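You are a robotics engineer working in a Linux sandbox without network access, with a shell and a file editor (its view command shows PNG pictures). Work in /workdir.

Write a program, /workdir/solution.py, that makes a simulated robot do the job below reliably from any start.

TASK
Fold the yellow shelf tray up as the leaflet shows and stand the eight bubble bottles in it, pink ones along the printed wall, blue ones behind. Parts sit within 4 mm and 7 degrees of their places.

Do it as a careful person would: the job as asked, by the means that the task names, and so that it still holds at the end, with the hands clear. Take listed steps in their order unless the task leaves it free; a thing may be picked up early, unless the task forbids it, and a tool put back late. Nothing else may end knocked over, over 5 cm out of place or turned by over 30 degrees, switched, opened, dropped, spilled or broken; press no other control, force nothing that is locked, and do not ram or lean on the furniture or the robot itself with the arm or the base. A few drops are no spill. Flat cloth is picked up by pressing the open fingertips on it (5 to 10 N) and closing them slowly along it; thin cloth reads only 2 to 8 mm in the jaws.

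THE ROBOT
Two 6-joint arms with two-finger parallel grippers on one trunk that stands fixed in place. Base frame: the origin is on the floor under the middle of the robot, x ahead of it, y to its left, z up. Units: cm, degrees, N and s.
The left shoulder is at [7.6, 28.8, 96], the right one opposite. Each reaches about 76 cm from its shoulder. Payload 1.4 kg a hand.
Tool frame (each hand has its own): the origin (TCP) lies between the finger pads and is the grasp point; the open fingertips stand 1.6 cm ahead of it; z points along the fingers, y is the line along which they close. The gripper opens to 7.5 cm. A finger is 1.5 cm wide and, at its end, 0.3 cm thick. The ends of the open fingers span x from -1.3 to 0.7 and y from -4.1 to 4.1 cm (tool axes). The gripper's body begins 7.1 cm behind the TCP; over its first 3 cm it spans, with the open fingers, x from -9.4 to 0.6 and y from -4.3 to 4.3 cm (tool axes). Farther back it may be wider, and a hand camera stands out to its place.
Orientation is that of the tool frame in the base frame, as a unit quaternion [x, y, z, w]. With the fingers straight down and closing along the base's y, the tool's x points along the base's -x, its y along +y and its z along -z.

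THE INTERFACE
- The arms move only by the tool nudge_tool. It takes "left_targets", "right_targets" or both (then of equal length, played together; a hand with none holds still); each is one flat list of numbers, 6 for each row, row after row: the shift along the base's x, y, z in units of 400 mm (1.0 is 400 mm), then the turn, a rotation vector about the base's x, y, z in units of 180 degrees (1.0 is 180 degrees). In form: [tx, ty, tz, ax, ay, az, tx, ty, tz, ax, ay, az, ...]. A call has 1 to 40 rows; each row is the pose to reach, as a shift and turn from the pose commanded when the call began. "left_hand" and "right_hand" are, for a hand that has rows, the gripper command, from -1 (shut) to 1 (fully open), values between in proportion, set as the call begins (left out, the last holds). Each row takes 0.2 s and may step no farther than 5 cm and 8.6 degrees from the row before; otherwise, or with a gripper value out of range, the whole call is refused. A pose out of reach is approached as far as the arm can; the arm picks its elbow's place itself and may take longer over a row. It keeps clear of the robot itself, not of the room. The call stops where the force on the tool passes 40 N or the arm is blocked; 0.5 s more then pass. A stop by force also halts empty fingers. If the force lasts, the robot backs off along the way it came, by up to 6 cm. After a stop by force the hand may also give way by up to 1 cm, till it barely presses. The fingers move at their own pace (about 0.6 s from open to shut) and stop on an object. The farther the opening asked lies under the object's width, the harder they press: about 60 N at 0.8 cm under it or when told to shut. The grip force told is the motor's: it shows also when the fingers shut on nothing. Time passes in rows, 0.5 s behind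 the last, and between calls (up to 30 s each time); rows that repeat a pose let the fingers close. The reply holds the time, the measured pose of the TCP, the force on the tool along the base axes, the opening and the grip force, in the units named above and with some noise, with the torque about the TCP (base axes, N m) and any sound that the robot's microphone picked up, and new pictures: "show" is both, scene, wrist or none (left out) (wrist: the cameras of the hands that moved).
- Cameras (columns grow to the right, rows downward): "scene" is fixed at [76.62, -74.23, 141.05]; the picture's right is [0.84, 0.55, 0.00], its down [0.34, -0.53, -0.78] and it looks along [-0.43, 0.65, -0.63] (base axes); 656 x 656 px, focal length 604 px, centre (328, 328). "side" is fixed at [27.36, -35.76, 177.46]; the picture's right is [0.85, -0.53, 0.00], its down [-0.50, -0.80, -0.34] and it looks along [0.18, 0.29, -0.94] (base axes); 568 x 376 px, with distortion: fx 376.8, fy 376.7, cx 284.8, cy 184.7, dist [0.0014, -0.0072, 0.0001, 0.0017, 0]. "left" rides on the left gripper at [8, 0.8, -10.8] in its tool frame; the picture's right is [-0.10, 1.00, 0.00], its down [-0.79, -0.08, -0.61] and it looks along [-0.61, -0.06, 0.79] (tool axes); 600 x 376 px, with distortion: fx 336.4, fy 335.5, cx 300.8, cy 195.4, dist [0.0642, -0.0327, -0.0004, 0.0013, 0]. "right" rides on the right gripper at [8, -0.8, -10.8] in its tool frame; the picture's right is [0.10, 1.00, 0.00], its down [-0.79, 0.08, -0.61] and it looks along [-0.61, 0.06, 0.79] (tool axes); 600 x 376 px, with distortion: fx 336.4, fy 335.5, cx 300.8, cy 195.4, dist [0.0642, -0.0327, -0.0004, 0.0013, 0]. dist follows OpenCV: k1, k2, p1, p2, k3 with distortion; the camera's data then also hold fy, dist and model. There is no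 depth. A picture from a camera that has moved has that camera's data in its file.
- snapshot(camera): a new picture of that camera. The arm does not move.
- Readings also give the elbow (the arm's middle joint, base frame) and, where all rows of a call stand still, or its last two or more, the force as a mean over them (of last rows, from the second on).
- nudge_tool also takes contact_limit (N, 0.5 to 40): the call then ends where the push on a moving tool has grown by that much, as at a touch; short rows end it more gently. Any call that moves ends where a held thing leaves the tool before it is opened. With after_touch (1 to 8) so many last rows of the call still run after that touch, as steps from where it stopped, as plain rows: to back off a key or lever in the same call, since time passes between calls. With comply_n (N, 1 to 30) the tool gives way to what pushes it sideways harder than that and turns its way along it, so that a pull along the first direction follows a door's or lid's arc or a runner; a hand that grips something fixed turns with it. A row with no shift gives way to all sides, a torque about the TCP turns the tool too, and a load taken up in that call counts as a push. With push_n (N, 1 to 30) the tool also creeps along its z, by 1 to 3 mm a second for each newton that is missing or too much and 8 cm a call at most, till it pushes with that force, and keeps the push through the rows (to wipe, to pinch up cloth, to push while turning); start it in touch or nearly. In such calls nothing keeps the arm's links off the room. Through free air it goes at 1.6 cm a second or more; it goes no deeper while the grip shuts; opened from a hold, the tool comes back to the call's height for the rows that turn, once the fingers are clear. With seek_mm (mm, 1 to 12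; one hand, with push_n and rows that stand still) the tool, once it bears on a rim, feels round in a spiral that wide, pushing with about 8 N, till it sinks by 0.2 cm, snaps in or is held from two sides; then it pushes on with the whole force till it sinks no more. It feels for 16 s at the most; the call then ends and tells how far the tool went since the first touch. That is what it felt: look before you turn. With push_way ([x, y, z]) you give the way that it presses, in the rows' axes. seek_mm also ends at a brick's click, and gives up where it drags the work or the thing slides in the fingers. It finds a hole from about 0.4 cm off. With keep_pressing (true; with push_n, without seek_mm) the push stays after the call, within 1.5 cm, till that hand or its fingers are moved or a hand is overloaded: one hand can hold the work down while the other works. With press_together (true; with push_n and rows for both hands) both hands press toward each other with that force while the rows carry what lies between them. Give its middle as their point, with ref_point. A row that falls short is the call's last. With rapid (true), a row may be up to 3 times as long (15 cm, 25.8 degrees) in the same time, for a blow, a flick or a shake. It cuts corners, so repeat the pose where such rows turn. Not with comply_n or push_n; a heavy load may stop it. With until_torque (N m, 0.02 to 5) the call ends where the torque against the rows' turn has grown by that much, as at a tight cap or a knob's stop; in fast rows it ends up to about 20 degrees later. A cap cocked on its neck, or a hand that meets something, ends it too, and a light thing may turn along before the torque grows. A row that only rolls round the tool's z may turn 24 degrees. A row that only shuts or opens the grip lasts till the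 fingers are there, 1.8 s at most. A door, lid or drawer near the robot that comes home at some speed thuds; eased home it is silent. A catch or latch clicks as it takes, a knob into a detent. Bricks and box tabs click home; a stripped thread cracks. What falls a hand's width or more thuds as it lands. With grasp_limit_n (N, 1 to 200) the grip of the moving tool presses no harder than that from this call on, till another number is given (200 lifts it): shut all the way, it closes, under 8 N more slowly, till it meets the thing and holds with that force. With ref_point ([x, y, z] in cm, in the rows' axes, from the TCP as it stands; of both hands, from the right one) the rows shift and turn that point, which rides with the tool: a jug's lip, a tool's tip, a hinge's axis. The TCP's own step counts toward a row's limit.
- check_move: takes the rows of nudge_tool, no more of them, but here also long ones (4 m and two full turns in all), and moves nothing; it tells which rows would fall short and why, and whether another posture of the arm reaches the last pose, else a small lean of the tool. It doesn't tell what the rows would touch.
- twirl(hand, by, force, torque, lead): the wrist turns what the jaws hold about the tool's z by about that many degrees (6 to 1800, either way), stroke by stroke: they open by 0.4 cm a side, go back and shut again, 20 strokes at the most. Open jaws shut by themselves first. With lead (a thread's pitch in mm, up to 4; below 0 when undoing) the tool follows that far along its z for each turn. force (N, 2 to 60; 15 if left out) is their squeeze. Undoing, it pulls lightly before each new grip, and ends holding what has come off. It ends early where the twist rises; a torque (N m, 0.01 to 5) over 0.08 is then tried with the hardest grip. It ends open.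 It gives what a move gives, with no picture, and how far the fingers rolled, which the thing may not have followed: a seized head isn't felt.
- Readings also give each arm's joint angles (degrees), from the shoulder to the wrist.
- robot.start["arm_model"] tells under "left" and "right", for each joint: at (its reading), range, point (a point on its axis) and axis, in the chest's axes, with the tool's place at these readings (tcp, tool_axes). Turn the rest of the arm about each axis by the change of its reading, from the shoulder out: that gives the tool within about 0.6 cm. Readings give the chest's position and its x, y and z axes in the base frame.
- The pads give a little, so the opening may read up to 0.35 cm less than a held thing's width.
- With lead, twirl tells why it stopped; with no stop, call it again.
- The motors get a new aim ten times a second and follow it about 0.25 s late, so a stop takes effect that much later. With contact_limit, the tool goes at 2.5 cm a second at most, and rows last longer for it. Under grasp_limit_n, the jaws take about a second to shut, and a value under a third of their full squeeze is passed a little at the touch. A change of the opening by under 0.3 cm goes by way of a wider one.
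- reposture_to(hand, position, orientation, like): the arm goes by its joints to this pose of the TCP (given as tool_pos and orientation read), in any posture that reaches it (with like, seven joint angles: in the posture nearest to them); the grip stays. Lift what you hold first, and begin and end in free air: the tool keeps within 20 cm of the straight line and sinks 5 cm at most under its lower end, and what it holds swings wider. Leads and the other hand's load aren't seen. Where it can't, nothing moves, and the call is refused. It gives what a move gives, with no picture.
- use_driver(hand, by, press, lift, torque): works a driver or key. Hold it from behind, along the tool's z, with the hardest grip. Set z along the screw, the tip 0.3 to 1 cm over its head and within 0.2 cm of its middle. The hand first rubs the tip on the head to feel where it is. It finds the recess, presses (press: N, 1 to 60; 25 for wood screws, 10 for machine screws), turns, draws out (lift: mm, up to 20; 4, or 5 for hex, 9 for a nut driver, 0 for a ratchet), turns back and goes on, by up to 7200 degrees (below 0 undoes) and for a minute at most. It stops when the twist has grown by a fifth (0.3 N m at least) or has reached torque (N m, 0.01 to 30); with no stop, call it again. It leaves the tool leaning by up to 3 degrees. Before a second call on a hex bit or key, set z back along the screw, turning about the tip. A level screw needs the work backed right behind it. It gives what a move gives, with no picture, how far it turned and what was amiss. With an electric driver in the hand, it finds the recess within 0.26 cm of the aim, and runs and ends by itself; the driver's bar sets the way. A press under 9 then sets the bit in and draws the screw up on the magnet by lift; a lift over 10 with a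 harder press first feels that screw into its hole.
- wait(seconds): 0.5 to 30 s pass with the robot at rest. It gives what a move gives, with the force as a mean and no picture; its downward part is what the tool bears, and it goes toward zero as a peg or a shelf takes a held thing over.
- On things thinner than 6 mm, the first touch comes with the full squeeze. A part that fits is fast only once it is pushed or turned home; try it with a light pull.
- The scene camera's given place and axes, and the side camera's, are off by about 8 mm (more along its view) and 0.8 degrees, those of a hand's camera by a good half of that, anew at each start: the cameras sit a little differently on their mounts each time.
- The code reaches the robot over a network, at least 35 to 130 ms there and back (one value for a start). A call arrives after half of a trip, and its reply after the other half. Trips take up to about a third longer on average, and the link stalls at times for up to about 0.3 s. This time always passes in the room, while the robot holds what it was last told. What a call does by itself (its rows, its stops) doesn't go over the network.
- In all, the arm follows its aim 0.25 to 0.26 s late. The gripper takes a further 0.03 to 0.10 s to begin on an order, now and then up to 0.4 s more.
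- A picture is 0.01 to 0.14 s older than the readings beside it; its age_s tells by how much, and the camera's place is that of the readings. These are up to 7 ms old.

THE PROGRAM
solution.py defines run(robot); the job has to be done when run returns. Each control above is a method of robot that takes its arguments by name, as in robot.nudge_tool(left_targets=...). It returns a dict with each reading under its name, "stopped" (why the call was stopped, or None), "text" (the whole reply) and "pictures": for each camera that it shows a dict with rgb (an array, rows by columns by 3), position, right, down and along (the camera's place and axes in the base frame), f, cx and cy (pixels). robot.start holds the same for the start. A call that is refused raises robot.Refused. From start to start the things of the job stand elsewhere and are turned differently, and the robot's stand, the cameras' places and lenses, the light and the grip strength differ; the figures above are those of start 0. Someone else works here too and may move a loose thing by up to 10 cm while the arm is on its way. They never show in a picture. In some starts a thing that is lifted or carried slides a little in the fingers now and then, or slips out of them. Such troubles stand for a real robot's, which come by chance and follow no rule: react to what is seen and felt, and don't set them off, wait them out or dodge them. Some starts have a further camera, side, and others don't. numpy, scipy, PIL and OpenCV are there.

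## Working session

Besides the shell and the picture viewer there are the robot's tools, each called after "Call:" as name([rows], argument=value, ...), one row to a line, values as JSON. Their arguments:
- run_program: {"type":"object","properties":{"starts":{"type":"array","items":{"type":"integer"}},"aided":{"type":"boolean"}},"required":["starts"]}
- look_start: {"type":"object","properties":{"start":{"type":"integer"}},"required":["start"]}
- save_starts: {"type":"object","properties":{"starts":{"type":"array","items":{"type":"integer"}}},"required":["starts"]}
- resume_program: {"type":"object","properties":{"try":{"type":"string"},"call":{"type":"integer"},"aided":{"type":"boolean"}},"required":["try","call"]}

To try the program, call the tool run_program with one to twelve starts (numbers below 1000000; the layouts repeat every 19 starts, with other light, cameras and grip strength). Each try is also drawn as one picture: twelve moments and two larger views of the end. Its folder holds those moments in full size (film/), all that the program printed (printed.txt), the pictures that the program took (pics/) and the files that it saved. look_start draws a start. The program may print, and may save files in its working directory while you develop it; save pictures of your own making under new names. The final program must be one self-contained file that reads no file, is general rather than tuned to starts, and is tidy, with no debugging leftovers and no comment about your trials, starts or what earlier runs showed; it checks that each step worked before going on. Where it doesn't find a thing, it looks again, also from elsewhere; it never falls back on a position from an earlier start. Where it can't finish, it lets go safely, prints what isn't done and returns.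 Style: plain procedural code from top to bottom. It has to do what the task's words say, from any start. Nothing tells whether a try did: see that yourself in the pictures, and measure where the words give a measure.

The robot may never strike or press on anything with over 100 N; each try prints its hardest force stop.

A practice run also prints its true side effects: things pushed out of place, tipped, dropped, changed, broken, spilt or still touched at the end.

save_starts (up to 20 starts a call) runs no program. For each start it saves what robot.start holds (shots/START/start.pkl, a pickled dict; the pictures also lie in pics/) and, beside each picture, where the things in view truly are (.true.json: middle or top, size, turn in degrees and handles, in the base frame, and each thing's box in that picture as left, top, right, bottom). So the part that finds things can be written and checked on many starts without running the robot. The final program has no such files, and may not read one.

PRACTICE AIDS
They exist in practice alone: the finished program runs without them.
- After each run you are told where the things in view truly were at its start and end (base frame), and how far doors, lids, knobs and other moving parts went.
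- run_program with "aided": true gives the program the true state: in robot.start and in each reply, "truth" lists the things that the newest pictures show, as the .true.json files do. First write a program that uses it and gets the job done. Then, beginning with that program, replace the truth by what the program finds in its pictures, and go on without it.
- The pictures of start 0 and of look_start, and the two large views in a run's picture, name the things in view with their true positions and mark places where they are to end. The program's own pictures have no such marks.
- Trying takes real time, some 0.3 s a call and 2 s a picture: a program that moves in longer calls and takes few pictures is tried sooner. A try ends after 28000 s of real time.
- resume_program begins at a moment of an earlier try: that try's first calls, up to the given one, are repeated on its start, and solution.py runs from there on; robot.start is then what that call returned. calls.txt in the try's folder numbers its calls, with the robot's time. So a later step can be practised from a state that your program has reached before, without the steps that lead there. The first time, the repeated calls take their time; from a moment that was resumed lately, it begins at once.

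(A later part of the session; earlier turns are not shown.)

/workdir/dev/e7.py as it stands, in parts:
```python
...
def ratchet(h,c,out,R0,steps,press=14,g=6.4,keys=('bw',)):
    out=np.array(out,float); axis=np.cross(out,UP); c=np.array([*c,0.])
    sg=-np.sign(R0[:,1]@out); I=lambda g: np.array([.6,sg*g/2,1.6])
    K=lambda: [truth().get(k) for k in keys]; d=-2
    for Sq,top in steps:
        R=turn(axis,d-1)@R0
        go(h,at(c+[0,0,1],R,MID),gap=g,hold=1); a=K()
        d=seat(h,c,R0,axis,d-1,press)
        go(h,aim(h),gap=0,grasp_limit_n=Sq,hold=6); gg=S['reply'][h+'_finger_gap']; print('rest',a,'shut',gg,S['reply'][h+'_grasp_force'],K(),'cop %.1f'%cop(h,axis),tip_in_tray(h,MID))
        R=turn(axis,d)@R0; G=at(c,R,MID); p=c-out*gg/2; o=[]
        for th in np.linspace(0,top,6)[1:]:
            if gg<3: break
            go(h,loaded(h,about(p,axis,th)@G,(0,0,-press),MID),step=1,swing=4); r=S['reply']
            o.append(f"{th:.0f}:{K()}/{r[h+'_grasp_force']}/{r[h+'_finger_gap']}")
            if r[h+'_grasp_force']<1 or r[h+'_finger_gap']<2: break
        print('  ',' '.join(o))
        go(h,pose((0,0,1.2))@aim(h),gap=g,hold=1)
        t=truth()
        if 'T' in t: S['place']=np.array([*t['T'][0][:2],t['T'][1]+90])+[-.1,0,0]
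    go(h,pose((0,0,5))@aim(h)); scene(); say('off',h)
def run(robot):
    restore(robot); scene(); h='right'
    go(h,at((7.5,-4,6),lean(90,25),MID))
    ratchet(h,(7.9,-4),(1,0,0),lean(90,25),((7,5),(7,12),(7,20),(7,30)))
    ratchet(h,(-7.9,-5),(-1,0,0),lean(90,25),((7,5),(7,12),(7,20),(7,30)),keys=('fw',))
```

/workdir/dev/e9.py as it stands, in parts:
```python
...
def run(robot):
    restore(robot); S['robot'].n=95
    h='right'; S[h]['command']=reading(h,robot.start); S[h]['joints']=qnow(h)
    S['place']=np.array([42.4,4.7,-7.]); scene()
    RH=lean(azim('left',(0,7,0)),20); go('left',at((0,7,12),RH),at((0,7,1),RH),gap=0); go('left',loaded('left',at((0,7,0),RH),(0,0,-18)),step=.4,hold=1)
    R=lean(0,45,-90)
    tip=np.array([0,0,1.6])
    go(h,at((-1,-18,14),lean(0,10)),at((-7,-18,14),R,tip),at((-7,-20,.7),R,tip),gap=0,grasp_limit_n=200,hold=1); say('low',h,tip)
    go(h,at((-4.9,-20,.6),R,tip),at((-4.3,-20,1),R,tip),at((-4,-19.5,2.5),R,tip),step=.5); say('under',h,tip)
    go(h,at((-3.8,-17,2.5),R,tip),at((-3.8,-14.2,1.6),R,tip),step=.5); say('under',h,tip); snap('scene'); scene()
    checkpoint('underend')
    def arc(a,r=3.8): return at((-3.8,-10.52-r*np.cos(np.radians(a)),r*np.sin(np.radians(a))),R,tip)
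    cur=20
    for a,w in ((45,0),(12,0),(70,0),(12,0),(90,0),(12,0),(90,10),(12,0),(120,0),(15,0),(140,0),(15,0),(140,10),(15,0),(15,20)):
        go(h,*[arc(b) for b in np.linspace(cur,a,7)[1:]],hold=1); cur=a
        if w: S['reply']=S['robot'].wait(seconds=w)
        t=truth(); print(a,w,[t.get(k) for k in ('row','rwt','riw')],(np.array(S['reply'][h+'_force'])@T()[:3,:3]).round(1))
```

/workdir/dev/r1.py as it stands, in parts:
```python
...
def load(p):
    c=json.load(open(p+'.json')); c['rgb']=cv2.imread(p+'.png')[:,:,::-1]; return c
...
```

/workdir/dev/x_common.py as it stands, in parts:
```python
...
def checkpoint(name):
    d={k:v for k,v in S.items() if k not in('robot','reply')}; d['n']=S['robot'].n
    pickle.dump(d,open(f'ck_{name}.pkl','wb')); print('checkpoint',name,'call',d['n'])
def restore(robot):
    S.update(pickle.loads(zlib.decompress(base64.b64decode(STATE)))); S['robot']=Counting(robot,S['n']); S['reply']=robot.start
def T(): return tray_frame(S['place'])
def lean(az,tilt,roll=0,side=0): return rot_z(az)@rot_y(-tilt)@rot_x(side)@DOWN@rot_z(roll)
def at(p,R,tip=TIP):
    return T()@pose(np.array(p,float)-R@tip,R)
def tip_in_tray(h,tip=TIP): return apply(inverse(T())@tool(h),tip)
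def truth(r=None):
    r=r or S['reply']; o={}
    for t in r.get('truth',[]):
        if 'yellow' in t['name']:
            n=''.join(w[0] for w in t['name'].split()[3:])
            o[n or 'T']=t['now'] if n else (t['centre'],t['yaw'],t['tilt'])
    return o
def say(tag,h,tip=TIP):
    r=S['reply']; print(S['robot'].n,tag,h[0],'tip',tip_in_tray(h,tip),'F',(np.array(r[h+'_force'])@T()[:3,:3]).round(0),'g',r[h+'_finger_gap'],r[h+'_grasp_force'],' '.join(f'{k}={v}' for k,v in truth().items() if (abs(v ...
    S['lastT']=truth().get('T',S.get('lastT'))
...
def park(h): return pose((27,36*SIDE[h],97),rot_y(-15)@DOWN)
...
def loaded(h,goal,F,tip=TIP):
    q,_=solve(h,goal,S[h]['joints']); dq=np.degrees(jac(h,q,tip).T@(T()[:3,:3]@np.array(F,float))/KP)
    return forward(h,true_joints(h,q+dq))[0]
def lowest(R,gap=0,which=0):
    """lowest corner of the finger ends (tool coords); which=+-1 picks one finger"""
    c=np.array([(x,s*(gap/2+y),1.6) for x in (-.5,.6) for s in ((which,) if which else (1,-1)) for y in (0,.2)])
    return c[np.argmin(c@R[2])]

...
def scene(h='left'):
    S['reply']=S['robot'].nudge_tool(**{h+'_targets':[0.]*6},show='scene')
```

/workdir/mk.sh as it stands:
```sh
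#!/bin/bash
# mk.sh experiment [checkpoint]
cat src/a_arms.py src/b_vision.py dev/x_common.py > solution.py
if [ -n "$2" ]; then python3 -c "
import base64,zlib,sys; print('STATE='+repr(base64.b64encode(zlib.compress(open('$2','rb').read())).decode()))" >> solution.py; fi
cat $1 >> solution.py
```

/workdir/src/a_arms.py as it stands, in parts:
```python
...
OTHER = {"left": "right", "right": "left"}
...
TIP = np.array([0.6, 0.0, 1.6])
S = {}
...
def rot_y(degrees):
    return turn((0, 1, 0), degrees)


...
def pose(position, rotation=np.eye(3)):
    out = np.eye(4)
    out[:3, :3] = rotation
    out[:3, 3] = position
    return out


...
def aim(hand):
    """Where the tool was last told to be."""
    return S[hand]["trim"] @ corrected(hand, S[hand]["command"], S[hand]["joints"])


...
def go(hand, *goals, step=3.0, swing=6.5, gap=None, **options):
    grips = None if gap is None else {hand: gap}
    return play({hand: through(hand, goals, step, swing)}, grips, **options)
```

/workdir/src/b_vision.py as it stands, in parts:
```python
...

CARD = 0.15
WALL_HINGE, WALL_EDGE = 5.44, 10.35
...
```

```bash
cd /workdir && python3 - <<'EOF'
s=open('dev/e9.py').read()
s=s.replace("at((-7,-20,.7),R,tip)","at((-7,-20.8,1),R,tip),at((-7,-20.8,.1),R,tip)")
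s=s.replace("go(h,at((-4.9,-20,.6),R,tip),at((-4.3,-20,1),R,tip),at((-4,-19.5,2.5),R,tip),step=.5); say('under',h,tip)",
"go(h,at((-3.4,-20.8,.1),R,tip),step=.5); say('in',h,tip); go(h,at((-3.4,-20.5,1),R,tip),at((-3.4,-19.5,2.),R,tip),step=.5); say('under',h,tip)")
s=s.replace("    checkpoint('underend')","    checkpoint('underend')\n    if truth().get('row',9)<5: return")
s=s.replace("-3.8,","-3.3,")
open('dev/e9.py','w').write(s)
EOF
./mk.sh dev/e9.py runs/005_start12/ck_survey.pkl
```

```text
(no output)
```

Call:
resume_program(try="019_start12", call=95, aided=true)

```text
start 12: the program ran to its end; ended at 277 s after 27 calls; force stops 0; side effects: shelf tray is still touched; picture: runs/028_start12/film.png
truly, at the start (base frame, cm): yellow shelf tray middle [41.3, 5.9, 74.1], turned -96.0 degrees; small bubble bottle middle [30.9, 36.8, 79.9], turned -14.0 degrees; small bubble bottle middle [32.9, -22.4, 79.9], turned -9.0 degrees; small bubble bottle middle [32.3, 43.9, 79.9], turned 5.0 degrees; small bubble bottle middle [36.4, -37.4, 79.9], turned 78.0 degrees; small bubble bottle middle [43.8, -26.0, 79.9], turned 88.0 degrees; small bubble bottle middle [38.5, 32.4, 79.9], turned 24.0 degrees; small bubble bottle middle [57.7, -31.5, 79.9], turned -5.0 degrees; small bubble bottle middle [56.7, 45.2, 79.9], turned 160.0 degrees; yellow shelf tray left front ear middle [35.0, 19.3, 74.1], turned to -0.0 degrees (shut 90.0, open 0.0); yellow shelf tray right front ear middle [32.2, -5.7, 74.1], turned to 0.0 degrees (shut 90.0, open 0.0); yellow shelf tray right inner wall middle [39.2, -12.5, 74.1], turned to -0.0 degrees (shut 90.0, open 0.0); yellow shelf tray right wall top middle [39.5, -9.8, 74.1], turned to -0.0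 degrees (shut 90.0, open 0.0); yellow shelf tray left outer wall middle [42.8, 18.9, 74.1], turned to 0.0 degrees (shut 90.0, open 0.0); yellow shelf tray left wall top middle [43.1, 21.6, 74.1], turned to -0.0 degrees (shut 90.0, open 0.0); yellow shelf tray right outer wall middle [39.8, -7.0, 74.1], turned to 0.0 degrees (shut 90.0, open 0.0)
truly, at the end (base frame, cm): yellow shelf tray middle [43.5, 4.8, 74.1], turned -92.0 degrees; small bubble bottle middle [30.9, 36.8, 79.9], turned -14.0 degrees; small bubble bottle middle [32.9, -22.4, 79.9], turned -9.0 degrees; small bubble bottle middle [32.3, 43.9, 79.9], turned 5.0 degrees; small bubble bottle middle [36.4, -37.4, 79.9], turned 78.0 degrees; small bubble bottle middle [43.8, -26.0, 79.9], turned 88.0 degrees; small bubble bottle middle [38.5, 32.4, 79.9], turned 24.0 degrees; small bubble bottle middle [57.7, -31.5, 79.9], turned -5.0 degrees; small bubble bottle middle [56.7, 45.2, 79.9], turned 160.0 degrees; yellow shelf tray right front ear middle [35.3, -7.5, 74.2], turned to 0.0 degrees (shut 90.0, open 0.0); yellow shelf tray left outer wall middle [44.0, 17.8, 74.2], turned to 0.2 degrees (shut 90.0, open 0.0); yellow shelf tray right outer wall middle [43.1, -6.1, 76.6], turned to 80.9 degrees (shut 90.0, open 0.0); yellow shelf tray right wall top middle [43.1, -6.5, 79.3], turned to 0.3 degrees (shut 90.0, open 0.0); yellow shelf tray front wall middle [35.6, 5.1, 74.1], turned to 0.0 degrees (shut 90.0, open 0.0); yellow shelf tray left front ear middle [36.2, 17.6, 74.2], turned to 0.1 degrees (shut 90.0, open 0.0); yellow shelf tray right inner wall middle [43.1, -6.2, 82.0], turned to 19.0 degrees (shut 90.0, open 0.0)
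truly, parts that move: yellow shelf tray left front ear turns from 90 (shut) to 0 (open) degrees: -0 at the start, -0 to 0.2 on the way, 0.1 at the end; yellow shelf tray right front ear turns from 90 (shut) to 0 (open) degrees: 0 at the start, 0 to 0 on the way, 0 at the end; yellow shelf tray right inner wall turns from 90 (shut) to 0 (open) degrees: -0 at the start, -0 to 27.4 on the way, 19 at the end; yellow shelf tray right wall top turns from 90 (shut) to 0 (open) degrees: -0 at the start, -1.7 to 3.7 on the way, 0.3 at the end; yellow shelf tray left outer wall turns from 90 (shut) to 0 (open) degrees: 0 at the start, 0 to 0.2 on the way, 0.2 at the end; yellow shelf tray left wall top turns from 90 (shut) to 0 (open) degrees: -0 at the start, -0 to -0 on the way, -0 at the end; yellow shelf tray right outer wall turns from 90 (shut) to 0 (open) degrees: 0 at the start, -0.2 to 136.8 on the way, 80.9 at the end; yellow shelf tray right back ear turns from 90 (shut) to 0 (open) degrees: 0.1 at the start, 0.1 to 0.1 on the way, 0.1 at the end
99 low r tip [ -7.45 -21.05   0.33] F [-1. -0.  2.] g 0.0 44.3 T=([42.5, 4.7, 74.1], -97.0, 0) riw=14.6
100 in r tip [ -3.87 -21.2    0.22] F [-3. -1.  2.] g 0.0 44.4 T=([42.6, 4.6, 74.1], -96.0, 0) riw=13.3 rwt=-1.7
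101 under r tip [ -3.93 -20.38   1.88] F [-1. -3. -1.] g 0.0 44.3 riw=27.4 rwt=3.7
102 under r tip [ -3.9  -15.6    1.72] F [-1. -6.  1.] g 0.0 44.3 T=([42.9, 4.7, 74.1], -95.0, 0) rwt=2.5 riw=20.7 row=20.5
checkpoint underend call 104
45 0 [29.8, 2.1, 19.3] [-2.1 -5.7 -0.8]
12 0 [15.6, 1.2, 19.3] [-2.  -2.2  1.5]
70 0 [49.1, 0.3, 19.0] [-2.6 -7.2  2.9]
12 0 [16.7, 0.3, 19.0] [-1.7 -3.   2.3]
90 0 [69.1, 0.3, 19.0] [-2.2 -4.6  4.6]
12 0 [19.0, 0.3, 19.0] [-1.7 -2.6  2.8]
90 10 [70.9, 0.3, 19.0] [-2.9 -4.7  4.3]
12 0 [30.5, 0.3, 19.0] [-0.1  0.3  1.5]
120 0 [112.5, 0.3, 19.0] [-3.1 -4.1  2.8]
15 0 [54.5, 0.3, 19.0] [0.  0.7 0.9]
140 0 [136.2, 0.3, 19.0] [-1.5 -2.7  2.3]
15 0 [67.7, 0.3, 19.0] [-0.8  0.   1.3]
140 10 [136.8, 0.3, 19.0] [-0.8 -1.1  1.4]
15 0 [80.9, 0.3, 19.0] [-0.9  0.4  1.2]
15 20 [80.9, 0.3, 19.0] [-0.1 -0.6  0.5]
```

```bash
cd /workdir && cat > dev/e10.py <<'EOF'
def run(robot):
    restore(robot); h='right'; R=lean(0,45,-90); tip=np.array([0,0,1.6]); scene()
    def arc(a,r=3.6): return at((-3.3,-10.52-r*np.cos(np.radians(a)),max(.8,r*np.sin(np.radians(a)))),R,tip)
    cur=20
    for a,w in ((108,0),(8,0),(108,2),(8,0),(108,5),(8,0),(108,10),(8,0),(108,30),(8,0),(108,30),(8,0),(108,30),(108,30),(8,0),(8,30),(140,0),(8,0),(160,0),(8,0),(175,0),(8,0),(175,5),(8,0),(175,30),(8,0),(8,30)):
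        t0=S['reply']['clock']
        go(h,*[arc(b) for b in np.linspace(cur,a,7)[1:]],hold=1); cur=a
        if w: S['reply']=S['robot'].wait(seconds=w)
        t=truth(); print(a,w,[t.get(k) for k in ('row','rwt','riw')],(np.array(S['reply'][h+'_force'])@T()[:3,:3]).round(1),round(S['reply']['clock']-t0,1))
EOF
./mk.sh dev/e10.py runs/028_start12/ck_underend.pkl
```

```text
(no output)
```

Call:
resume_program(try="028_start12", call=104, aided=true)

```text
start 12: the program ran to its end; ended at 497 s after 39 calls; force stops 0; side effects: shelf tray is still touched; picture: runs/029_start12/film.png
truly, at the start (base frame, cm): yellow shelf tray middle [41.3, 5.9, 74.1], turned -96.0 degrees; small bubble bottle middle [30.9, 36.8, 79.9], turned -14.0 degrees; small bubble bottle middle [32.9, -22.4, 79.9], turned -9.0 degrees; small bubble bottle middle [32.3, 43.9, 79.9], turned 5.0 degrees; small bubble bottle middle [36.4, -37.4, 79.9], turned 78.0 degrees; small bubble bottle middle [43.8, -26.0, 79.9], turned 88.0 degrees; small bubble bottle middle [38.5, 32.4, 79.9], turned 24.0 degrees; small bubble bottle middle [57.7, -31.5, 79.9], turned -5.0 degrees; small bubble bottle middle [56.7, 45.2, 79.9], turned 160.0 degrees; yellow shelf tray left front ear middle [35.0, 19.3, 74.1], turned to -0.0 degrees (shut 90.0, open 0.0); yellow shelf tray right front ear middle [32.2, -5.7, 74.1], turned to 0.0 degrees (shut 90.0, open 0.0); yellow shelf tray right inner wall middle [39.2, -12.5, 74.1], turned to -0.0 degrees (shut 90.0, open 0.0); yellow shelf tray right wall top middle [39.5, -9.8, 74.1], turned to -0.0 degrees (shut 90.0, open 0.0); yellow shelf tray left outer wall middle [42.8, 18.9, 74.1], turned to 0.0 degrees (shut 90.0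, open 0.0); yellow shelf tray left wall top middle [43.1, 21.6, 74.1], turned to -0.0 degrees (shut 90.0, open 0.0); yellow shelf tray right outer wall middle [39.8, -7.0, 74.1], turned to 0.0 degrees (shut 90.0, open 0.0)
truly, at the end (base frame, cm): yellow shelf tray middle [43.7, 4.8, 74.1], turned -92.0 degrees; small bubble bottle middle [30.9, 36.8, 79.9], turned -14.0 degrees; small bubble bottle middle [32.9, -22.4, 79.9], turned -9.0 degrees; small bubble bottle middle [32.3, 43.9, 79.9], turned 5.0 degrees; small bubble bottle middle [36.4, -37.4, 79.9], turned 78.0 degrees; small bubble bottle middle [43.8, -26.0, 79.9], turned 88.0 degrees; small bubble bottle middle [38.5, 32.4, 79.9], turned 24.0 degrees; small bubble bottle middle [57.7, -31.5, 79.9], turned -5.0 degrees; small bubble bottle middle [56.7, 45.2, 79.9], turned 160.0 degrees; yellow shelf tray right front ear middle [35.6, -7.5, 74.2], turned to 0.0 degrees (shut 90.0, open 0.0); yellow shelf tray left outer wall middle [44.1, 17.8, 74.2], turned to 0.1 degrees (shut 90.0, open 0.0); yellow shelf tray right outer wall middle [43.5, -6.0, 76.6], turned to 83.7 degrees (shut 90.0, open 0.0); yellow shelf tray right wall top middle [43.4, -6.3, 79.4], turned to 0.6 degrees (shut 90.0, open 0.0); yellow shelf tray front wall middle [35.8, 5.1, 74.1], turned to 0.0 degrees (shut 90.0, open 0.0); yellow shelf tray left front ear middle [36.3, 17.6, 74.2], turned to 0.1 degrees (shut 90.0, open 0.0); yellow shelf tray left wall top middle [44.2, 20.6, 74.2], turned to -0.0 degrees (shut 90.0, open 0.0)
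truly, parts that move: yellow shelf tray left front ear turns from 90 (shut) to 0 (open) degrees: -0 at the start, -0 to 0.2 on the way, 0.1 at the end; yellow shelf tray right front ear turns from 90 (shut) to 0 (open) degrees: 0 at the start, 0 to 0 on the way, 0 at the end; yellow shelf tray right inner wall turns from 90 (shut) to 0 (open) degrees: -0 at the start, -0 to 27.4 on the way, 17.8 at the end; yellow shelf tray right wall top turns from 90 (shut) to 0 (open) degrees: -0 at the start, -1.7 to 3.7 on the way, 0.6 at the end; yellow shelf tray left outer wall turns from 90 (shut) to 0 (open) degrees: 0 at the start, 0 to 0.2 on the way, 0.1 at the end; yellow shelf tray left wall top turns from 90 (shut) to 0 (open) degrees: -0 at the start, -0 to -0 on the way, -0 at the end; yellow shelf tray right outer wall turns from 90 (shut) to 0 (open) degrees: 0 at the start, -0.2 to 140.9 on the way, 83.7 at the end; yellow shelf tray right back ear turns from 90 (shut) to 0 (open) degrees: 0.1 at the start, 0.1 to 0.1 on the way, 0.1 at the end
108 0 [83.0, 0.7, 17.8] [-7.1 -5.   9.6] 2.0
8 0 [28.7, 0.7, 17.8] [-0.5 -0.5  1.8] 2.0
108 2 [96.8, 0.7, 17.8] [-2.3 -3.8  0.1] 4.5
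8 0 [51.5, 0.7, 17.8] [-0.   0.3  1.3] 2.0
108 5 [101.2, 0.7, 17.8] [-0.6 -3.7 -0.4] 7.5
8 0 [57.5, 0.7, 17.8] [-0.4  0.3  0.9] 2.0
108 10 [101.3, 0.7, 17.8] [-2.3 -3.   2.6] 12.5
8 0 [58.3, 0.7, 17.8] [0.1 0.3 0.8] 2.0
108 30 [104.4, 0.7, 17.8] [ 0.3 -1.4  0.9] 32.5
8 0 [60.4, 0.7, 17.8] [-0.2 -0.4  0.8] 2.0
108 30 [104.0, 0.7, 17.8] [-1.2 -1.7  0.3] 32.5
8 0 [60.4, 0.7, 17.8] [0.2 0.4 1.5] 2.0
108 30 [103.7, 0.7, 17.8] [-1.8 -1.1  1.4] 32.5
108 30 [103.2, 0.6, 17.8] [ 0.4 -1.8  0. ] 32.5
8 0 [60.4, 0.6, 17.8] [0.3 0.3 1.4] 2.0
8 30 [60.3, 0.6, 17.8] [-1.1 -0.1  0.9] 32.5
140 0 [135.4, 0.6, 17.8] [-0.  -3.2  1.9] 2.0
8 0 [67.2, 0.6, 17.8] [0.  0.8 1.6] 1.9
160 0 [140.1, 0.6, 17.8] [-2.6 -3.8  6.8] 2.0
8 0 [72.3, 0.6, 17.8] [0.6 1.1 1.2] 1.9
175 0 [140.9, 0.6, 17.8] [-4.9 -3.8 10. ] 2.0
8 0 [76.1, 0.6, 17.8] [-0.3 -0.   1.5] 2.0
175 5 [139.7, 0.6, 17.8] [-2.9 -3.6  5.6] 7.5
8 0 [81.9, 0.6, None] [-0.   1.1  0.7] 2.0
175 30 [140.7, 0.6, 17.8] [-3.  -3.2  9.1] 32.5
8 0 [83.8, 0.6, None] [-0.   0.4  1.3] 2.0
8 30 [83.7, 0.6, None] [-0.   0.3  0.9] 32.5
```

```bash
cd /workdir && python3 - <<'EOF'
s=open('dev/e7.py').read()
s=s.replace("        print('  ',' '.join(o))\n","        print('  ',' '.join(o))\n        S['reply']=S['robot'].wait(seconds=9); print('   held',K(),S['reply'][h+'_finger_gap'],S['reply'][h+'_grasp_force'])\n")
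s=s.replace("np.linspace(0,top,6)","np.linspace(0,top,3)")
s=s.replace("((7,5),(7,12),(7,20),(7,30))","((7,4),(7,8),(7,16),(7,30))")
open('dev/e7.py','w').write(s)
EOF
./mk.sh dev/e7.py runs/005_start12/ck_survey.pkl
```

```text
(no output)
```

Call:
resume_program(try="005_start12", call=19, aided=true)

```text
start 12: the program ran to its end; ended at 246 s after 76 calls; force stops 0; side effects: none; picture: runs/030_start12/film.png
truly, at the start (base frame, cm): yellow shelf tray middle [41.3, 5.9, 74.1], turned -96.0 degrees; small bubble bottle middle [30.9, 36.8, 79.9], turned -14.0 degrees; small bubble bottle middle [32.9, -22.4, 79.9], turned -9.0 degrees; small bubble bottle middle [32.3, 43.9, 79.9], turned 5.0 degrees; small bubble bottle middle [36.4, -37.4, 79.9], turned 78.0 degrees; small bubble bottle middle [43.8, -26.0, 79.9], turned 88.0 degrees; small bubble bottle middle [38.5, 32.4, 79.9], turned 24.0 degrees; small bubble bottle middle [57.7, -31.5, 79.9], turned -5.0 degrees; small bubble bottle middle [56.7, 45.2, 79.9], turned 160.0 degrees; yellow shelf tray left front ear middle [35.0, 19.3, 74.1], turned to -0.0 degrees (shut 90.0, open 0.0); yellow shelf tray right front ear middle [32.2, -5.7, 74.1], turned to 0.0 degrees (shut 90.0, open 0.0); yellow shelf tray right inner wall middle [39.2, -12.5, 74.1], turned to -0.0 degrees (shut 90.0, open 0.0); yellow shelf tray right wall top middle [39.5, -9.8, 74.1], turned to -0.0 degrees (shut 90.0, open 0.0); yellow shelf tray left outer wall middle [42.8, 18.9, 74.1], turned to 0.0 degrees (shut 90.0, open 0.0); yellow shelf tray left wall top middle [43.1, 21.6, 74.1], turned to -0.0 degrees (shut 90.0, open 0.0); yellow shelf tray right outer wall middle [39.8, -7.0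, 74.1], turned to 0.0 degrees (shut 90.0, open 0.0)
truly, at the end (base frame, cm): yellow shelf tray middle [41.7, 5.1, 74.1], turned -98.0 degrees; small bubble bottle middle [30.9, 36.8, 79.9], turned -14.0 degrees; small bubble bottle middle [32.9, -22.4, 79.9], turned -9.0 degrees; small bubble bottle middle [32.3, 43.9, 79.9], turned 5.0 degrees; small bubble bottle middle [36.4, -37.4, 79.9], turned 78.0 degrees; small bubble bottle middle [43.8, -26.0, 79.9], turned 88.0 degrees; small bubble bottle middle [38.5, 32.4, 79.9], turned 24.0 degrees; small bubble bottle middle [57.7, -31.5, 79.9], turned -5.0 degrees; small bubble bottle middle [56.7, 45.2, 79.9], turned 160.0 degrees; yellow shelf tray right front ear middle [32.3, -6.3, 74.2], turned to 0.4 degrees (shut 90.0, open 0.0); yellow shelf tray front wall middle [33.9, 6.2, 74.2], turned to 0.3 degrees (shut 90.0, open 0.0); yellow shelf tray right outer wall middle [39.9, -7.8, 74.2], turned to 0.1 degrees (shut 90.0, open 0.0); yellow shelf tray right wall top middle [39.6, -10.6, 74.2], turned to -0.0 degrees (shut 90.0, open 0.0); yellow shelf tray right inner wall middle [39.2, -13.3, 74.2], turned to -0.0 degrees (shut 90.0, open 0.0); yellow shelf tray right back ear middle [47.7, -8.4, 74.2], turned to 0.2 degrees (shut 90.0, open 0.0); yellow shelf tray back wall middle [49.6, 4.0, 74.2], turned to 0.1 degrees (shut 90.0, open 0.0)
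truly, parts that move: yellow shelf tray left front ear turns from 90 (shut) to 0 (open) degrees: -0 at the start, -0 to -0 on the way, -0 at the end; yellow shelf tray right front ear turns from 90 (shut) to 0 (open) degrees: 0 at the start, 0 to 0.4 on the way, 0.4 at the end; yellow shelf tray right inner wall turns from 90 (shut) to 0 (open) degrees: -0 at the start, -0 to -0 on the way, -0 at the end; yellow shelf tray right wall top turns from 90 (shut) to 0 (open) degrees: -0 at the start, -0 to -0 on the way, -0 at the end; yellow shelf tray left outer wall turns from 90 (shut) to 0 (open) degrees: 0 at the start, 0 to 0 on the way, 0 at the end; yellow shelf tray left wall top turns from 90 (shut) to 0 (open) degrees: -0 at the start, -0 to -0 on the way, -0 at the end; yellow shelf tray right outer wall turns from 90 (shut) to 0 (open) degrees: 0 at the start, 0 to 0.2 on the way, 0.1 at the end; yellow shelf tray left inner wall turns from 90 (shut) to 0 (open) degrees: -0 at the start, -0 to -0 on the way, -0 at the end
   seat -3.0:3.7 -2.2:3.3 -1.4:3.3 -0.6:-2.0 [ 2.  1. 17.]
rest [-0.0] shut 5.96 6.9 [0.1] cop -2.4 [ 7.16 -4.47 -0.39]
   2:[1.3]/6.6/5.96 4:[4.0]/6.7/5.96
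   held [4.1] 5.96 7.0
   seat -1.6:2.2 -1.0:-2.2 [ 2. -0. 18.]
rest [0.8] shut 5.99 5.7 [0.8] cop -0.6 [ 7.27 -4.6  -0.36]
   4:[4.6]/5.0/5.99 8:[8.4]/4.9/5.99
   held [0.2] 0.0 3.4
   seat -2.0:3.0 -1.2:-1.1 [ 1. -1. 18.]
rest [0.2] shut 5.66 8.4 [0.2] cop -2.4 [ 7.46 -4.5  -0.39]
   8:[8.7]/7.1/5.62 16:[0.0]/0.0/4.37
   held [0.2] 0.0 32.2
   seat -2.2:2.2 -1.5:1.3 -1.1:-3.3 -1.5:-0.8 [-2. -2. 16.]
rest [0.2] shut 5.4 6.1 [0.2] cop -1.1 [ 7.57 -4.59 -0.39]
   15:[0.0]/0.0/2.63
   held [0.1] 0.0 1.9
58 off r tip [ 5.75 -5.9   4.56] F [-0. -1. -1.] g 6.44 0.1 T=([41.0, 5.8, 74.2], -98.0, 0)
   seat -3.0:1.5 -2.5:1.0 -2.1:-2.5 -2.4:-2.8 -2.8:0.0 [-3. -3. 23.]
rest [-0.0] shut 5.59 4.0 [0.1] cop -0.2 [-8.25 -5.98 -0.25]
   2:[1.3]/13.4/5.11 4:[0.1]/0.1/3.37
   held [0.2] 0.0 14.4
   seat -3.8:2.7 -3.0:1.2 -2.6:-0.6 [-3. -3. 21.]
rest [0.1] shut 4.88 4.4 [0.2] cop -0.0 [-8.18 -5.98 -0.24]
   4:[3.4]/4.3/4.74 8:[7.0]/3.7/4.74
   held [7.1] 4.74 3.5
   seat -3.6:0.9 -3.2:-1.0 [-3. -3. 21.]
rest [0.4] shut 4.88 4.4 [0.3] cop -0.2 [-8.3  -5.92 -0.27]
   8:[0.6]/0.0/2.81
   held [0.1] 0.0 24.6
   seat -4.2:3.2 -3.4:2.1 -2.8:-0.7 [-4. -4. 22.]
rest [0.3] shut 4.92 10.1 [0.2] cop -1.0 [-8.2  -5.99 -0.25]
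   15:[0.0]/0.1/4.74
   held [0.2] 0.0 44.7
95 off r tip [-7.29 -6.3   5.38] F [ 1.  0. -2.] g 6.36 0.0 T=([41.7, 5.1, 74.1], -98.0, 0)
```

```bash
cd /workdir && for r in 020 022 023; do echo "== $r"; grep -v "^ *seat" runs/${r}_start12/printed.txt | cut -c1-210 | head -45; done
```

```text
== 020
22 land r tip [ 3.93 -4.69 -0.2 ] F [-2. -3. 13.] g 6.88 0.1 T=([41.3, 5.9, 74.1], -96.0, 0)
23 shut r tip [ 4.1  -4.68 -0.21] F [ 1. -0. 13.] g 6.14 5.3 T=([41.4, 5.9, 74.1], -96.0, 0)
   1.0:[1.7]/4.7/6.1 2.0:[2.8]/4.5/6.1 3.0:[4.2]/4.3/6.1 4.0:[5.1]/4.1/6.1
   rest [0.5] [0.5]
30 shut r tip [ 4.21 -4.65 -0.21] F [-2. -3. 13.] g 6.03 6.8 T=([41.5, 5.9, 74.1], -96.0, 0) bw=0.6
   1.75:[2.0]/6.0/6.03 3.5:[3.8]/5.5/5.99 5.25:[0.8]/0.1/5.59
   rest [0.8] [0.8]
36 shut r tip [ 4.43 -4.61 -0.2 ] F [-2. -2. 13.] g 5.88 6.3 T=([41.6, 6.0, 74.1], -96.0, 0) bw=0.7
   2.75:[3.1]/6.6/5.88 5.5:[1.0]/0.0/4.81
   rest [1.0] [1.0]
41 shut r tip [ 4.67 -4.59 -0.25] F [-2. -3. 15.] g 5.81 6.1 T=([41.7, 6.0, 74.1], -96.0, 0) bw=0.7
   4.0:[4.8]/5.9/5.81 8.0:[0.3]/0.1/5.03
   rest [0.3] [0.3]
46 shut r tip [ 4.88 -4.59 -0.2 ] F [ 0. -0. 14.] g 5.74 6.9 T=([41.9, 6.0, 74.1], -96.0, 0)
   6.0:[0.4]/2.4/1.66
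   rest [0.0] [0.0]
50 shut r tip [ 5.37 -4.5  -0.19] F [-1. -2. 13.] g 5.62 6.6 T=([42.2, 6.0, 74.1], -96.0, 0)
   9.0:[0.1]/0.9/3.11
   rest [0.1] [0.1]
57 off r tip [ 8.11 -5.15  6.26] F [ 0. -1. -1.] g 7.47 0.0 T=([42.3, 6.0, 74.1], -96.0, 0)
59 land r tip [ -1.42 -14.66  -0.28] F [-1. -3. 20.] g 7.47 0.1 T=([42.3, 6.0, 74.2], -96.0, 0) rwt=1.0
60 shut r tip [ -1.24 -14.91  -0.24] F [-2. -2. 15.] g 5.44 6.1 T=([42.3, 5.8, 74.2], -96.0, 0) rwt=0.9
   1.25:[-0.2, 1.1, -0.2]/5.3/5.44 2.5:[-0.2, 1.8, 1.0]/4.9/5.4 3.75:[-0.2, 2.3, 1.5]/5.3/5.4 5.0:[-0.2, 3.0, 2.3]/5.2/5.4
   rest [-0.1, 1.8, 1.2] [-0.1, 1.7, 1.2]
67 shut r tip [ -1.15 -15.1   -0.21] F [-1.  1. 11.] g 5.33 5.2 T=([42.4, 5.7, 74.2], -96.0, 0) rwt=1.1
   3.0:[-0.2, 2.2, 1.5]/4.0/5.33 6.0:[-0.2, 3.8, 3.2]/4.1/5.33 9.0:[-0.2, 5.3, 4.7]/3.8/5.33 12.0:[-0.3, 4.6, 9.5]/9.3/4.77
   rest [-0.2, 0.7, -0.2] [-0.2, 0.5, -0.2]
74 shut r tip [ -1.09 -15.91  -0.2 ] F [-3. -2. 12.] g 4.59 6.1 T=([42.4, 5.6, 74.2], -96.0, 0) riw=0.9
   5.0:[-0.0, -0.4, 1.4]/1.2/3.48 10.0:[-0.1, -0.3, 0.7]/0.0/1.52
   rest [-0.1, -0.1, 0.7] [-0.1, -0.2, 0.7]
79 shut r tip [ -1.01 -16.57  -0.19] F [-3. -2. 14.] g 4.51 6.5 T=([42.4, 5.0, 74.2], -96.0, 0) riw=1.4 rwt=-0.7 row=-0.6
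   8.0:[-0.0, -0.6, 0.7]/0.3/3.15
   rest [-0.0, -0.4, 0.7] [-0.0, -0.5, 0.7]
83 shut r tip [ -0.9  -17.36  -0.12] F [-0. -1.  7.] g 4.0 3.7 T=([42.4, 4.7, 74.2], -96.0, 0) riw=0.5 rwt=-0.5
   11.0:[-0.0, -0.3, 0.4]/0.0/2.37
   rest [-0.1, -0.4, 0.6] [-0.1, -0.4, 0.6]
90 off r tip [ -1.39 -20.38   7.1 ] F [ 2. -0. -1.] g 7.51 0.0 T=([42.4, 5.0, 74.2], -96.0, 0)
checkpoint inner call 90
=====
  STOP call 93 stopped in row 10 (right hand): the force on the tool passed its limit at 54 N (the readings are from after the stop); the commanded pose is now the measured one
93 low r tip [  1.72 -21.58   7.97] F [-1. -1. 10.] g 0.07 3.9 T=([42.4, 5.0, 74.1], -96.0, 0)
  SOUND call 94 ['heard: thud, thud']
94 under r tip [ -0.88 -14.41   0.39] F [-2. -1.  2.] g 0.0 0.1 
checkpoint underend call 94
45 0 [0.1, -0.2, 0.2] [ 0.2 -0.1 -0.9]
== 022
air -0.0396068522356778 0.013364339470988165
0 angle 0.1 F [-4. -3. 25.] cop -3.7 [-8.21 -6.98 -0.22]
-2 angle -1.7 F [-2. -3. 24.] cop -1.3 [-8.28 -6.95 -0.29]
-4 angle -2.5 F [ 3. -4. 25.] cop 3.8 [-8.47 -6.86 -0.25]
-6 angle -4.1 F [ 2. -5. 28.] cop 3.6 [-8.53 -6.95 -0.2 ]
-8 angle -6.1 F [ 1. -6. 29.] cop 3.8 [-8.61 -7.01 -0.18]
-10 angle -7.6 F [ 1. -6. 30.] cop 3.6 [-8.71 -7.07 -0.28]
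-6 angle -4.7 F [ 1. -5. 28.] cop 3.4 [-8.5  -6.92 -0.17]
-4 angle -3.0 F [ 1. -5. 22.] cop 3.7 [-8.43 -6.88 -0.22]
-2 angle -1.8 F [-2. -4. 20.] cop 0.6 [-8.3  -6.96 -0.27]
0 angle -0.4 F [-7. -3. 23.] cop -4.1 [-8.17 -7.04 -0.25]
2 angle 1.6 F [-6. -3. 25.] cop -3.9 [-8.13 -7.03 -0.13]
4 angle 3.6 F [-6. -3. 27.] cop -4.0 [-8.12 -7.02 -0.06]
6 angle 5.5 F [-6. -4. 28.] cop -4.0 [-8.12 -7.05 -0.05]
8 angle 7.6 F [-5. -3. 29.] cop -3.8 [-8.12 -7.04  0.05]
air 0.3280556435557828 0.04325573335895678
0 angle -1.7 F [ 3. -1. 19.] cop -3.8 [ 7.02 -4.7  -0.42]
-2 angle -2.7 F [-3. -1. 20.] cop 3.9 [ 7.27 -4.89 -0.39]
-4 angle -4.4 F [-6. -2. 19.] cop 4.4 [ 7.3  -4.88 -0.31]
-6 angle -6.4 F [-3. -1. 22.] cop 3.8 [ 7.35 -4.88 -0.21]
-8 angle -8.3 F [-5. -2. 21.] cop 4.0 [ 7.44 -4.81 -0.08]
-10 angle -10.0 F [-3. -1. 24.] cop 3.7 [ 7.55 -4.79 -0.  ]
-6 angle -6.8 F [-6. -3. 22.] cop 4.0 [ 7.29 -4.85 -0.21]
-4 angle -4.9 F [-3. -2. 21.] cop 4.0 [ 7.24 -4.89 -0.29]
-2 angle -2.7 F [-2. -0. 21.] cop 3.7 [ 7.24 -4.92 -0.38]
0 angle -1.8 F [ 2. -0. 21.] cop -3.2 [ 7.05 -4.8  -0.44]
2 angle -0.4 F [ 2. -1. 22.] cop -3.7 [ 6.99 -4.78 -0.34]
4 angle 1.1 F [ 2. -3. 24.] cop -3.7 [ 6.92 -4.79 -0.31]
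6 angle 3.4 F [ 2. -3. 26.] cop -3.7 [ 6.83 -4.86 -0.2 ]
8 angle 5.0 F [ 1. -4. 28.] cop -3.7 [ 6.73 -4.95 -0.22]
== 023
rest [-0.0] shut 5.92 6.1 [-0.0] cop -0.8 [ 7.27 -4.58 -0.38]
   1:[0.6]/5.6/5.92 2:[1.1]/5.5/5.92 3:[2.4]/4.8/5.92 4:[4.2]/4.6/5.88 5:[4.9]/5.0/5.88
rest [0.6] shut 5.92 4.9 [0.6] cop -0.1 [ 7.38 -4.79 -0.41]
   2:[1.1]/8.6/5.44 5:[0.0]/1.7/2.63 7:[0.1]/0.9/1.52
rest [0.1] shut 5.96 8.3 [0.0] cop -2.2 [ 7.39 -4.58 -0.35]
   4:[3.9]/7.4/5.96 8:[8.6]/6.5/5.96 12:[0.0]/0.0/4.85
rest [0.1] shut 5.99 6.8 [-0.0] cop -1.5 [ 7.29 -4.66 -0.39]
   6:[6.2]/6.0/5.99 12:[0.0]/0.0/4.88
66 off r tip [ 6.03 -5.84  4.58] F [ 1.  0. -2.] g 6.36 0.1 T=([40.8, 5.7, 74.1], -97.0, 0)
rest [0.0] shut 5.14 6.5 [0.0] cop -0.6 [-8.12 -5.96 -0.24]
   1:[0.2]/6.9/5.14 2:[1.5]/6.2/5.14 3:[2.0]/5.8/5.14 4:[3.0]/6.4/5.14 5:[4.5]/5.7/5.14
rest [0.8] shut 5.29 4.2 [0.8] cop -0.6 [-8.23 -6.06 -0.24]
   2:[2.4]/8.9/5.03 5:[4.8]/9.1/5.03 7:[7.6]/8.2/5.03 10:[9.9]/8.1/5.03 12:[12.6]/7.7/5.03
rest [0.0] shut 5.22 5.4 [0.1] cop -0.5 [-8.22 -6.03 -0.25]
   4:[0.1]/1.3/3.96 8:[0.1]/0.0/2.44
rest [0.2] shut 5.0 4.2 [0.2] cop -0.8 [-8.07 -6.09 -0.25]
   6:[0.2]/0.1/3.66
103 off r tip [-8.34 -6.32  5.17] F [ 1.  0. -1.] g 6.44 0.2 T=([40.9, 5.1, 74.1], -98.0, 0)
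```

```bash
cd /workdir && cat > dev/lay.py <<'EOF'
import json,glob,numpy as np
def layout(n):
    T=None;B=[]
    for f in glob.glob(f'/workdir/shots/{n}/pics/*.true.json'):
        for t in json.load(open(f)):
            if t['name']=='yellow shelf tray': T=(t['centre'][0],t['centre'][1],t['yaw']+90)
            if 'bottle' in t['name'] and t['centre'][:2] not in B: B.append(t['centre'][:2])
    return np.array(T),np.array(B)
if __name__=='__main__':
  for n in range(19):
    T,B=layout(n); a=np.radians(T[2]); R=np.array([[np.cos(a),-np.sin(a)],[np.sin(a),np.cos(a)]]); b=(B-T[:2])@R
    b=b[np.argsort(b[:,1])]
    print(n,T,' '.join(f'({x:.0f},{y:.0f})' for x,y in b))
EOF
python3 dev/lay.py; pip list 2>/dev/null | head -30
```

```text
Traceback (most recent call last):
  File "/workdir/dev/lay.py", line 11, in <module>
    T,B=layout(n); a=np.radians(T[2]); R=np.array([[np.cos(a),-np.sin(a)],[np.sin(a),np.cos(a)]]); b=(B-T[:2])@R
        ~~~~~~^^^
  File "/workdir/dev/lay.py", line 6, in layout
    if t['name']=='yellow shelf tray': T=(t['centre'][0],t['centre'][1],t['yaw']+90)
       ~^^^^^^^^
TypeError: string indices must be integers, not 'str'
```

```bash
cd /workdir && sed -i "s/for t in json.load(open(f)):/for t in json.load(open(f))['things']:/" dev/lay.py && python3 dev/lay.py; python3 -c "
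import json; d=json.load(open('shots/12/pics/000_scene.true.json')); print({k:v for k,v in d.items() if k!='things'})"; nproc
```

```text
0 [ 44.   -1.8 -18. ] (4,-37) (27,-34) (8,-27) (21,-22) (-2,25) (-11,25) (11,28) (-11,34)
1 [ 44.5  -2.1 -19. ] (12,-40) (4,-35) (13,-29) (25,-25) (-14,16) (0,30) (-15,32) (8,37)
2 [ 36.9   9.8 -11. ] (-2,-45) (5,-42) (-2,-34) (12,-29) (-15,14) (8,19) (1,31) (-17,35)
3 [48.2 -2.2 13. ] (-4,-48) (-15,-40) (-18,-32) (4,-27) (-8,19) (23,26) (1,27) (-2,36)
4 [48.9  7.8 25. ] (-23,-40) (-9,-40) (-10,-29) (-20,-21) (18,16) (25,22) (1,31) (10,41)
5 [31.8  4.7 -9. ] (-2,-47) (25,-39) (2,-36) (9,-32) (-13,12) (7,27) (-7,27) (10,36)
6 [41.6 -8.6 -4. ] (-7,-36) (5,-35) (7,-25) (-9,-22) (-1,32) (-10,32) (13,34) (-13,40)
7 [37.9 13.  24. ] (-8,-47) (-25,-33) (-6,-31) (-17,-26) (20,23) (-1,25) (5,30) (13,37)
8 [46.4  6.6 31. ] (-21,-39) (-29,-34) (-11,-27) (-28,-17) (16,10) (13,22) (1,28) (13,36)
9 [48.9  0.3 14. ] (-10,-36) (-17,-34) (6,-30) (-13,-21) (20,30) (-6,31) (-1,38) (24,38)
10 [49.1  4.1  4. ] (4,-49) (-16,-45) (1,-37) (-10,-35) (7,18) (-11,22) (-8,31) (15,37)
11 [ 43.7  -1.5 -15. ] (6,-45) (-3,-35) (23,-34) (20,-23) (-16,17) (-8,22) (-20,27) (-7,29)
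12 [41.3  5.9 -6. ] (-0,-44) (20,-35) (6,-31) (-5,-29) (-6,26) (-14,30) (-13,37) (11,41)
13 [36.8  2.6 -7. ] (-1,-40) (-9,-35) (7,-34) (-10,-26) (-18,24) (-9,24) (4,29) (-17,38)
14 [36.7  7.4 12. ] (-14,-38) (7,-28) (-8,-28) (-16,-25) (19,19) (2,27) (-2,35) (25,37)
15 [50.7 -2.4 -7. ] (-9,-45) (8,-40) (-10,-32) (6,-29) (-18,21) (-1,26) (9,30) (-15,33)
16 [ 36.7  -2.9 -24. ] (13,-39) (20,-36) (8,-28) (18,-22) (-16,23) (2,23) (-12,31) (-20,36)
17 [ 51.9 -10.3   1. ] (-6,-42) (10,-37) (-11,-28) (-3,-28) (9,24) (-9,30) (-7,37) (-13,42)
18 [ 37.7 -10.1  21. ] (-21,-38) (-5,-31) (10,-29) (-13,-27) (21,21) (11,28) (25,34) (10,39)
{'time_s': 0.0}
2
```

```bash
cd /workdir && sed -i 's/^CARD = 0.15/CARD = 0.3/' src/b_vision.py && cat >> dev/x_common.py <<'EOF'
def Ft(h): return np.array(S['reply'][h+'_force'])@T()[:3,:3]
def retruth(h='left'):
    t=truth()
    if 'T' not in t: scene(h); t=truth()
    if 'T' in t: S['place']=np.array([*t['T'][0][:2],t['T'][1]+90])
def hold(h,p,R,F=22,gap=0,tip=TIP):
    go(h,at((*p,7),R,tip),at((*p,1.2),R,tip),gap=gap); return go(h,loaded(h,at((*p,.3),R,tip),(0,0,-F),tip),step=.5,hold=1)
def up(h,dz=7,**k): return go(h,pose((0,0,dz))@aim(h),**k)
EOF
cat > dev/e11.py <<'EOF'
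def flift(h,sx,y,R,gap,tip,push,key,top=16,z0=0):
    out=np.array([sx,0,0.]); P=lambda x,z: at((sx*x,y,z),R,tip)
    go(h,P(11.2,1.5),P(11.2,.8),gap=gap,hold=1)
    go(h,P(11.2,-.6),step=.35,hold=1); t0=tip_in_tray(h,tip); f0=Ft(h)
    z=t0[2]+z0
    go(h,P(11.2,z),hold=1); t1=tip_in_tray(h,tip); f1=Ft(h)
    go(h,P(10.35-push,z),step=.4,hold=1); t2=tip_in_tray(h,tip); f2=Ft(h)
    o=[]
    for th in (top/4,top/2,top):
        a=np.radians(th); go(h,P(5.44+4.91*np.cos(a)-push,z+4.91*np.sin(a)),step=.3); o.append(f'{th}:{truth().get(key)}/{Ft(h)[0]:.0f}')
    print(key,'push',push,'touch',t0[[0,2]],f0[2].round(),'ease',t1[2].round(2),f1[2].round(),'pushed',t2[[0,2]],f2.round(),*o,truth().get('T'))
    go(h,P(11.2,2),step=1); retruth(OTHER[h])
def run(robot):
    restore(robot); scene(); h='right'
    for sx,key in ((-1,'fw'),(1,'bw')):
        hold('left',(-sx*4.5,3),lean(-70,30))
        R=rot_y(6*sx)@lean(90,25); tip=lowest(R,7.5); tip[1]=np.sign(tip[1])*3.75; print(tip,R@tip)
        go(h,at((sx*11.2,-4,6),R,tip),gap=7.5)
        for push in (1,2,2,3,3): flift(h,sx,-4,R,7.5,tip,push,key)
        up(h); go(h,park(h)); up('left')
EOF
./mk.sh dev/e11.py runs/005_start12/ck_survey.pkl
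```

```text
(no output)
```

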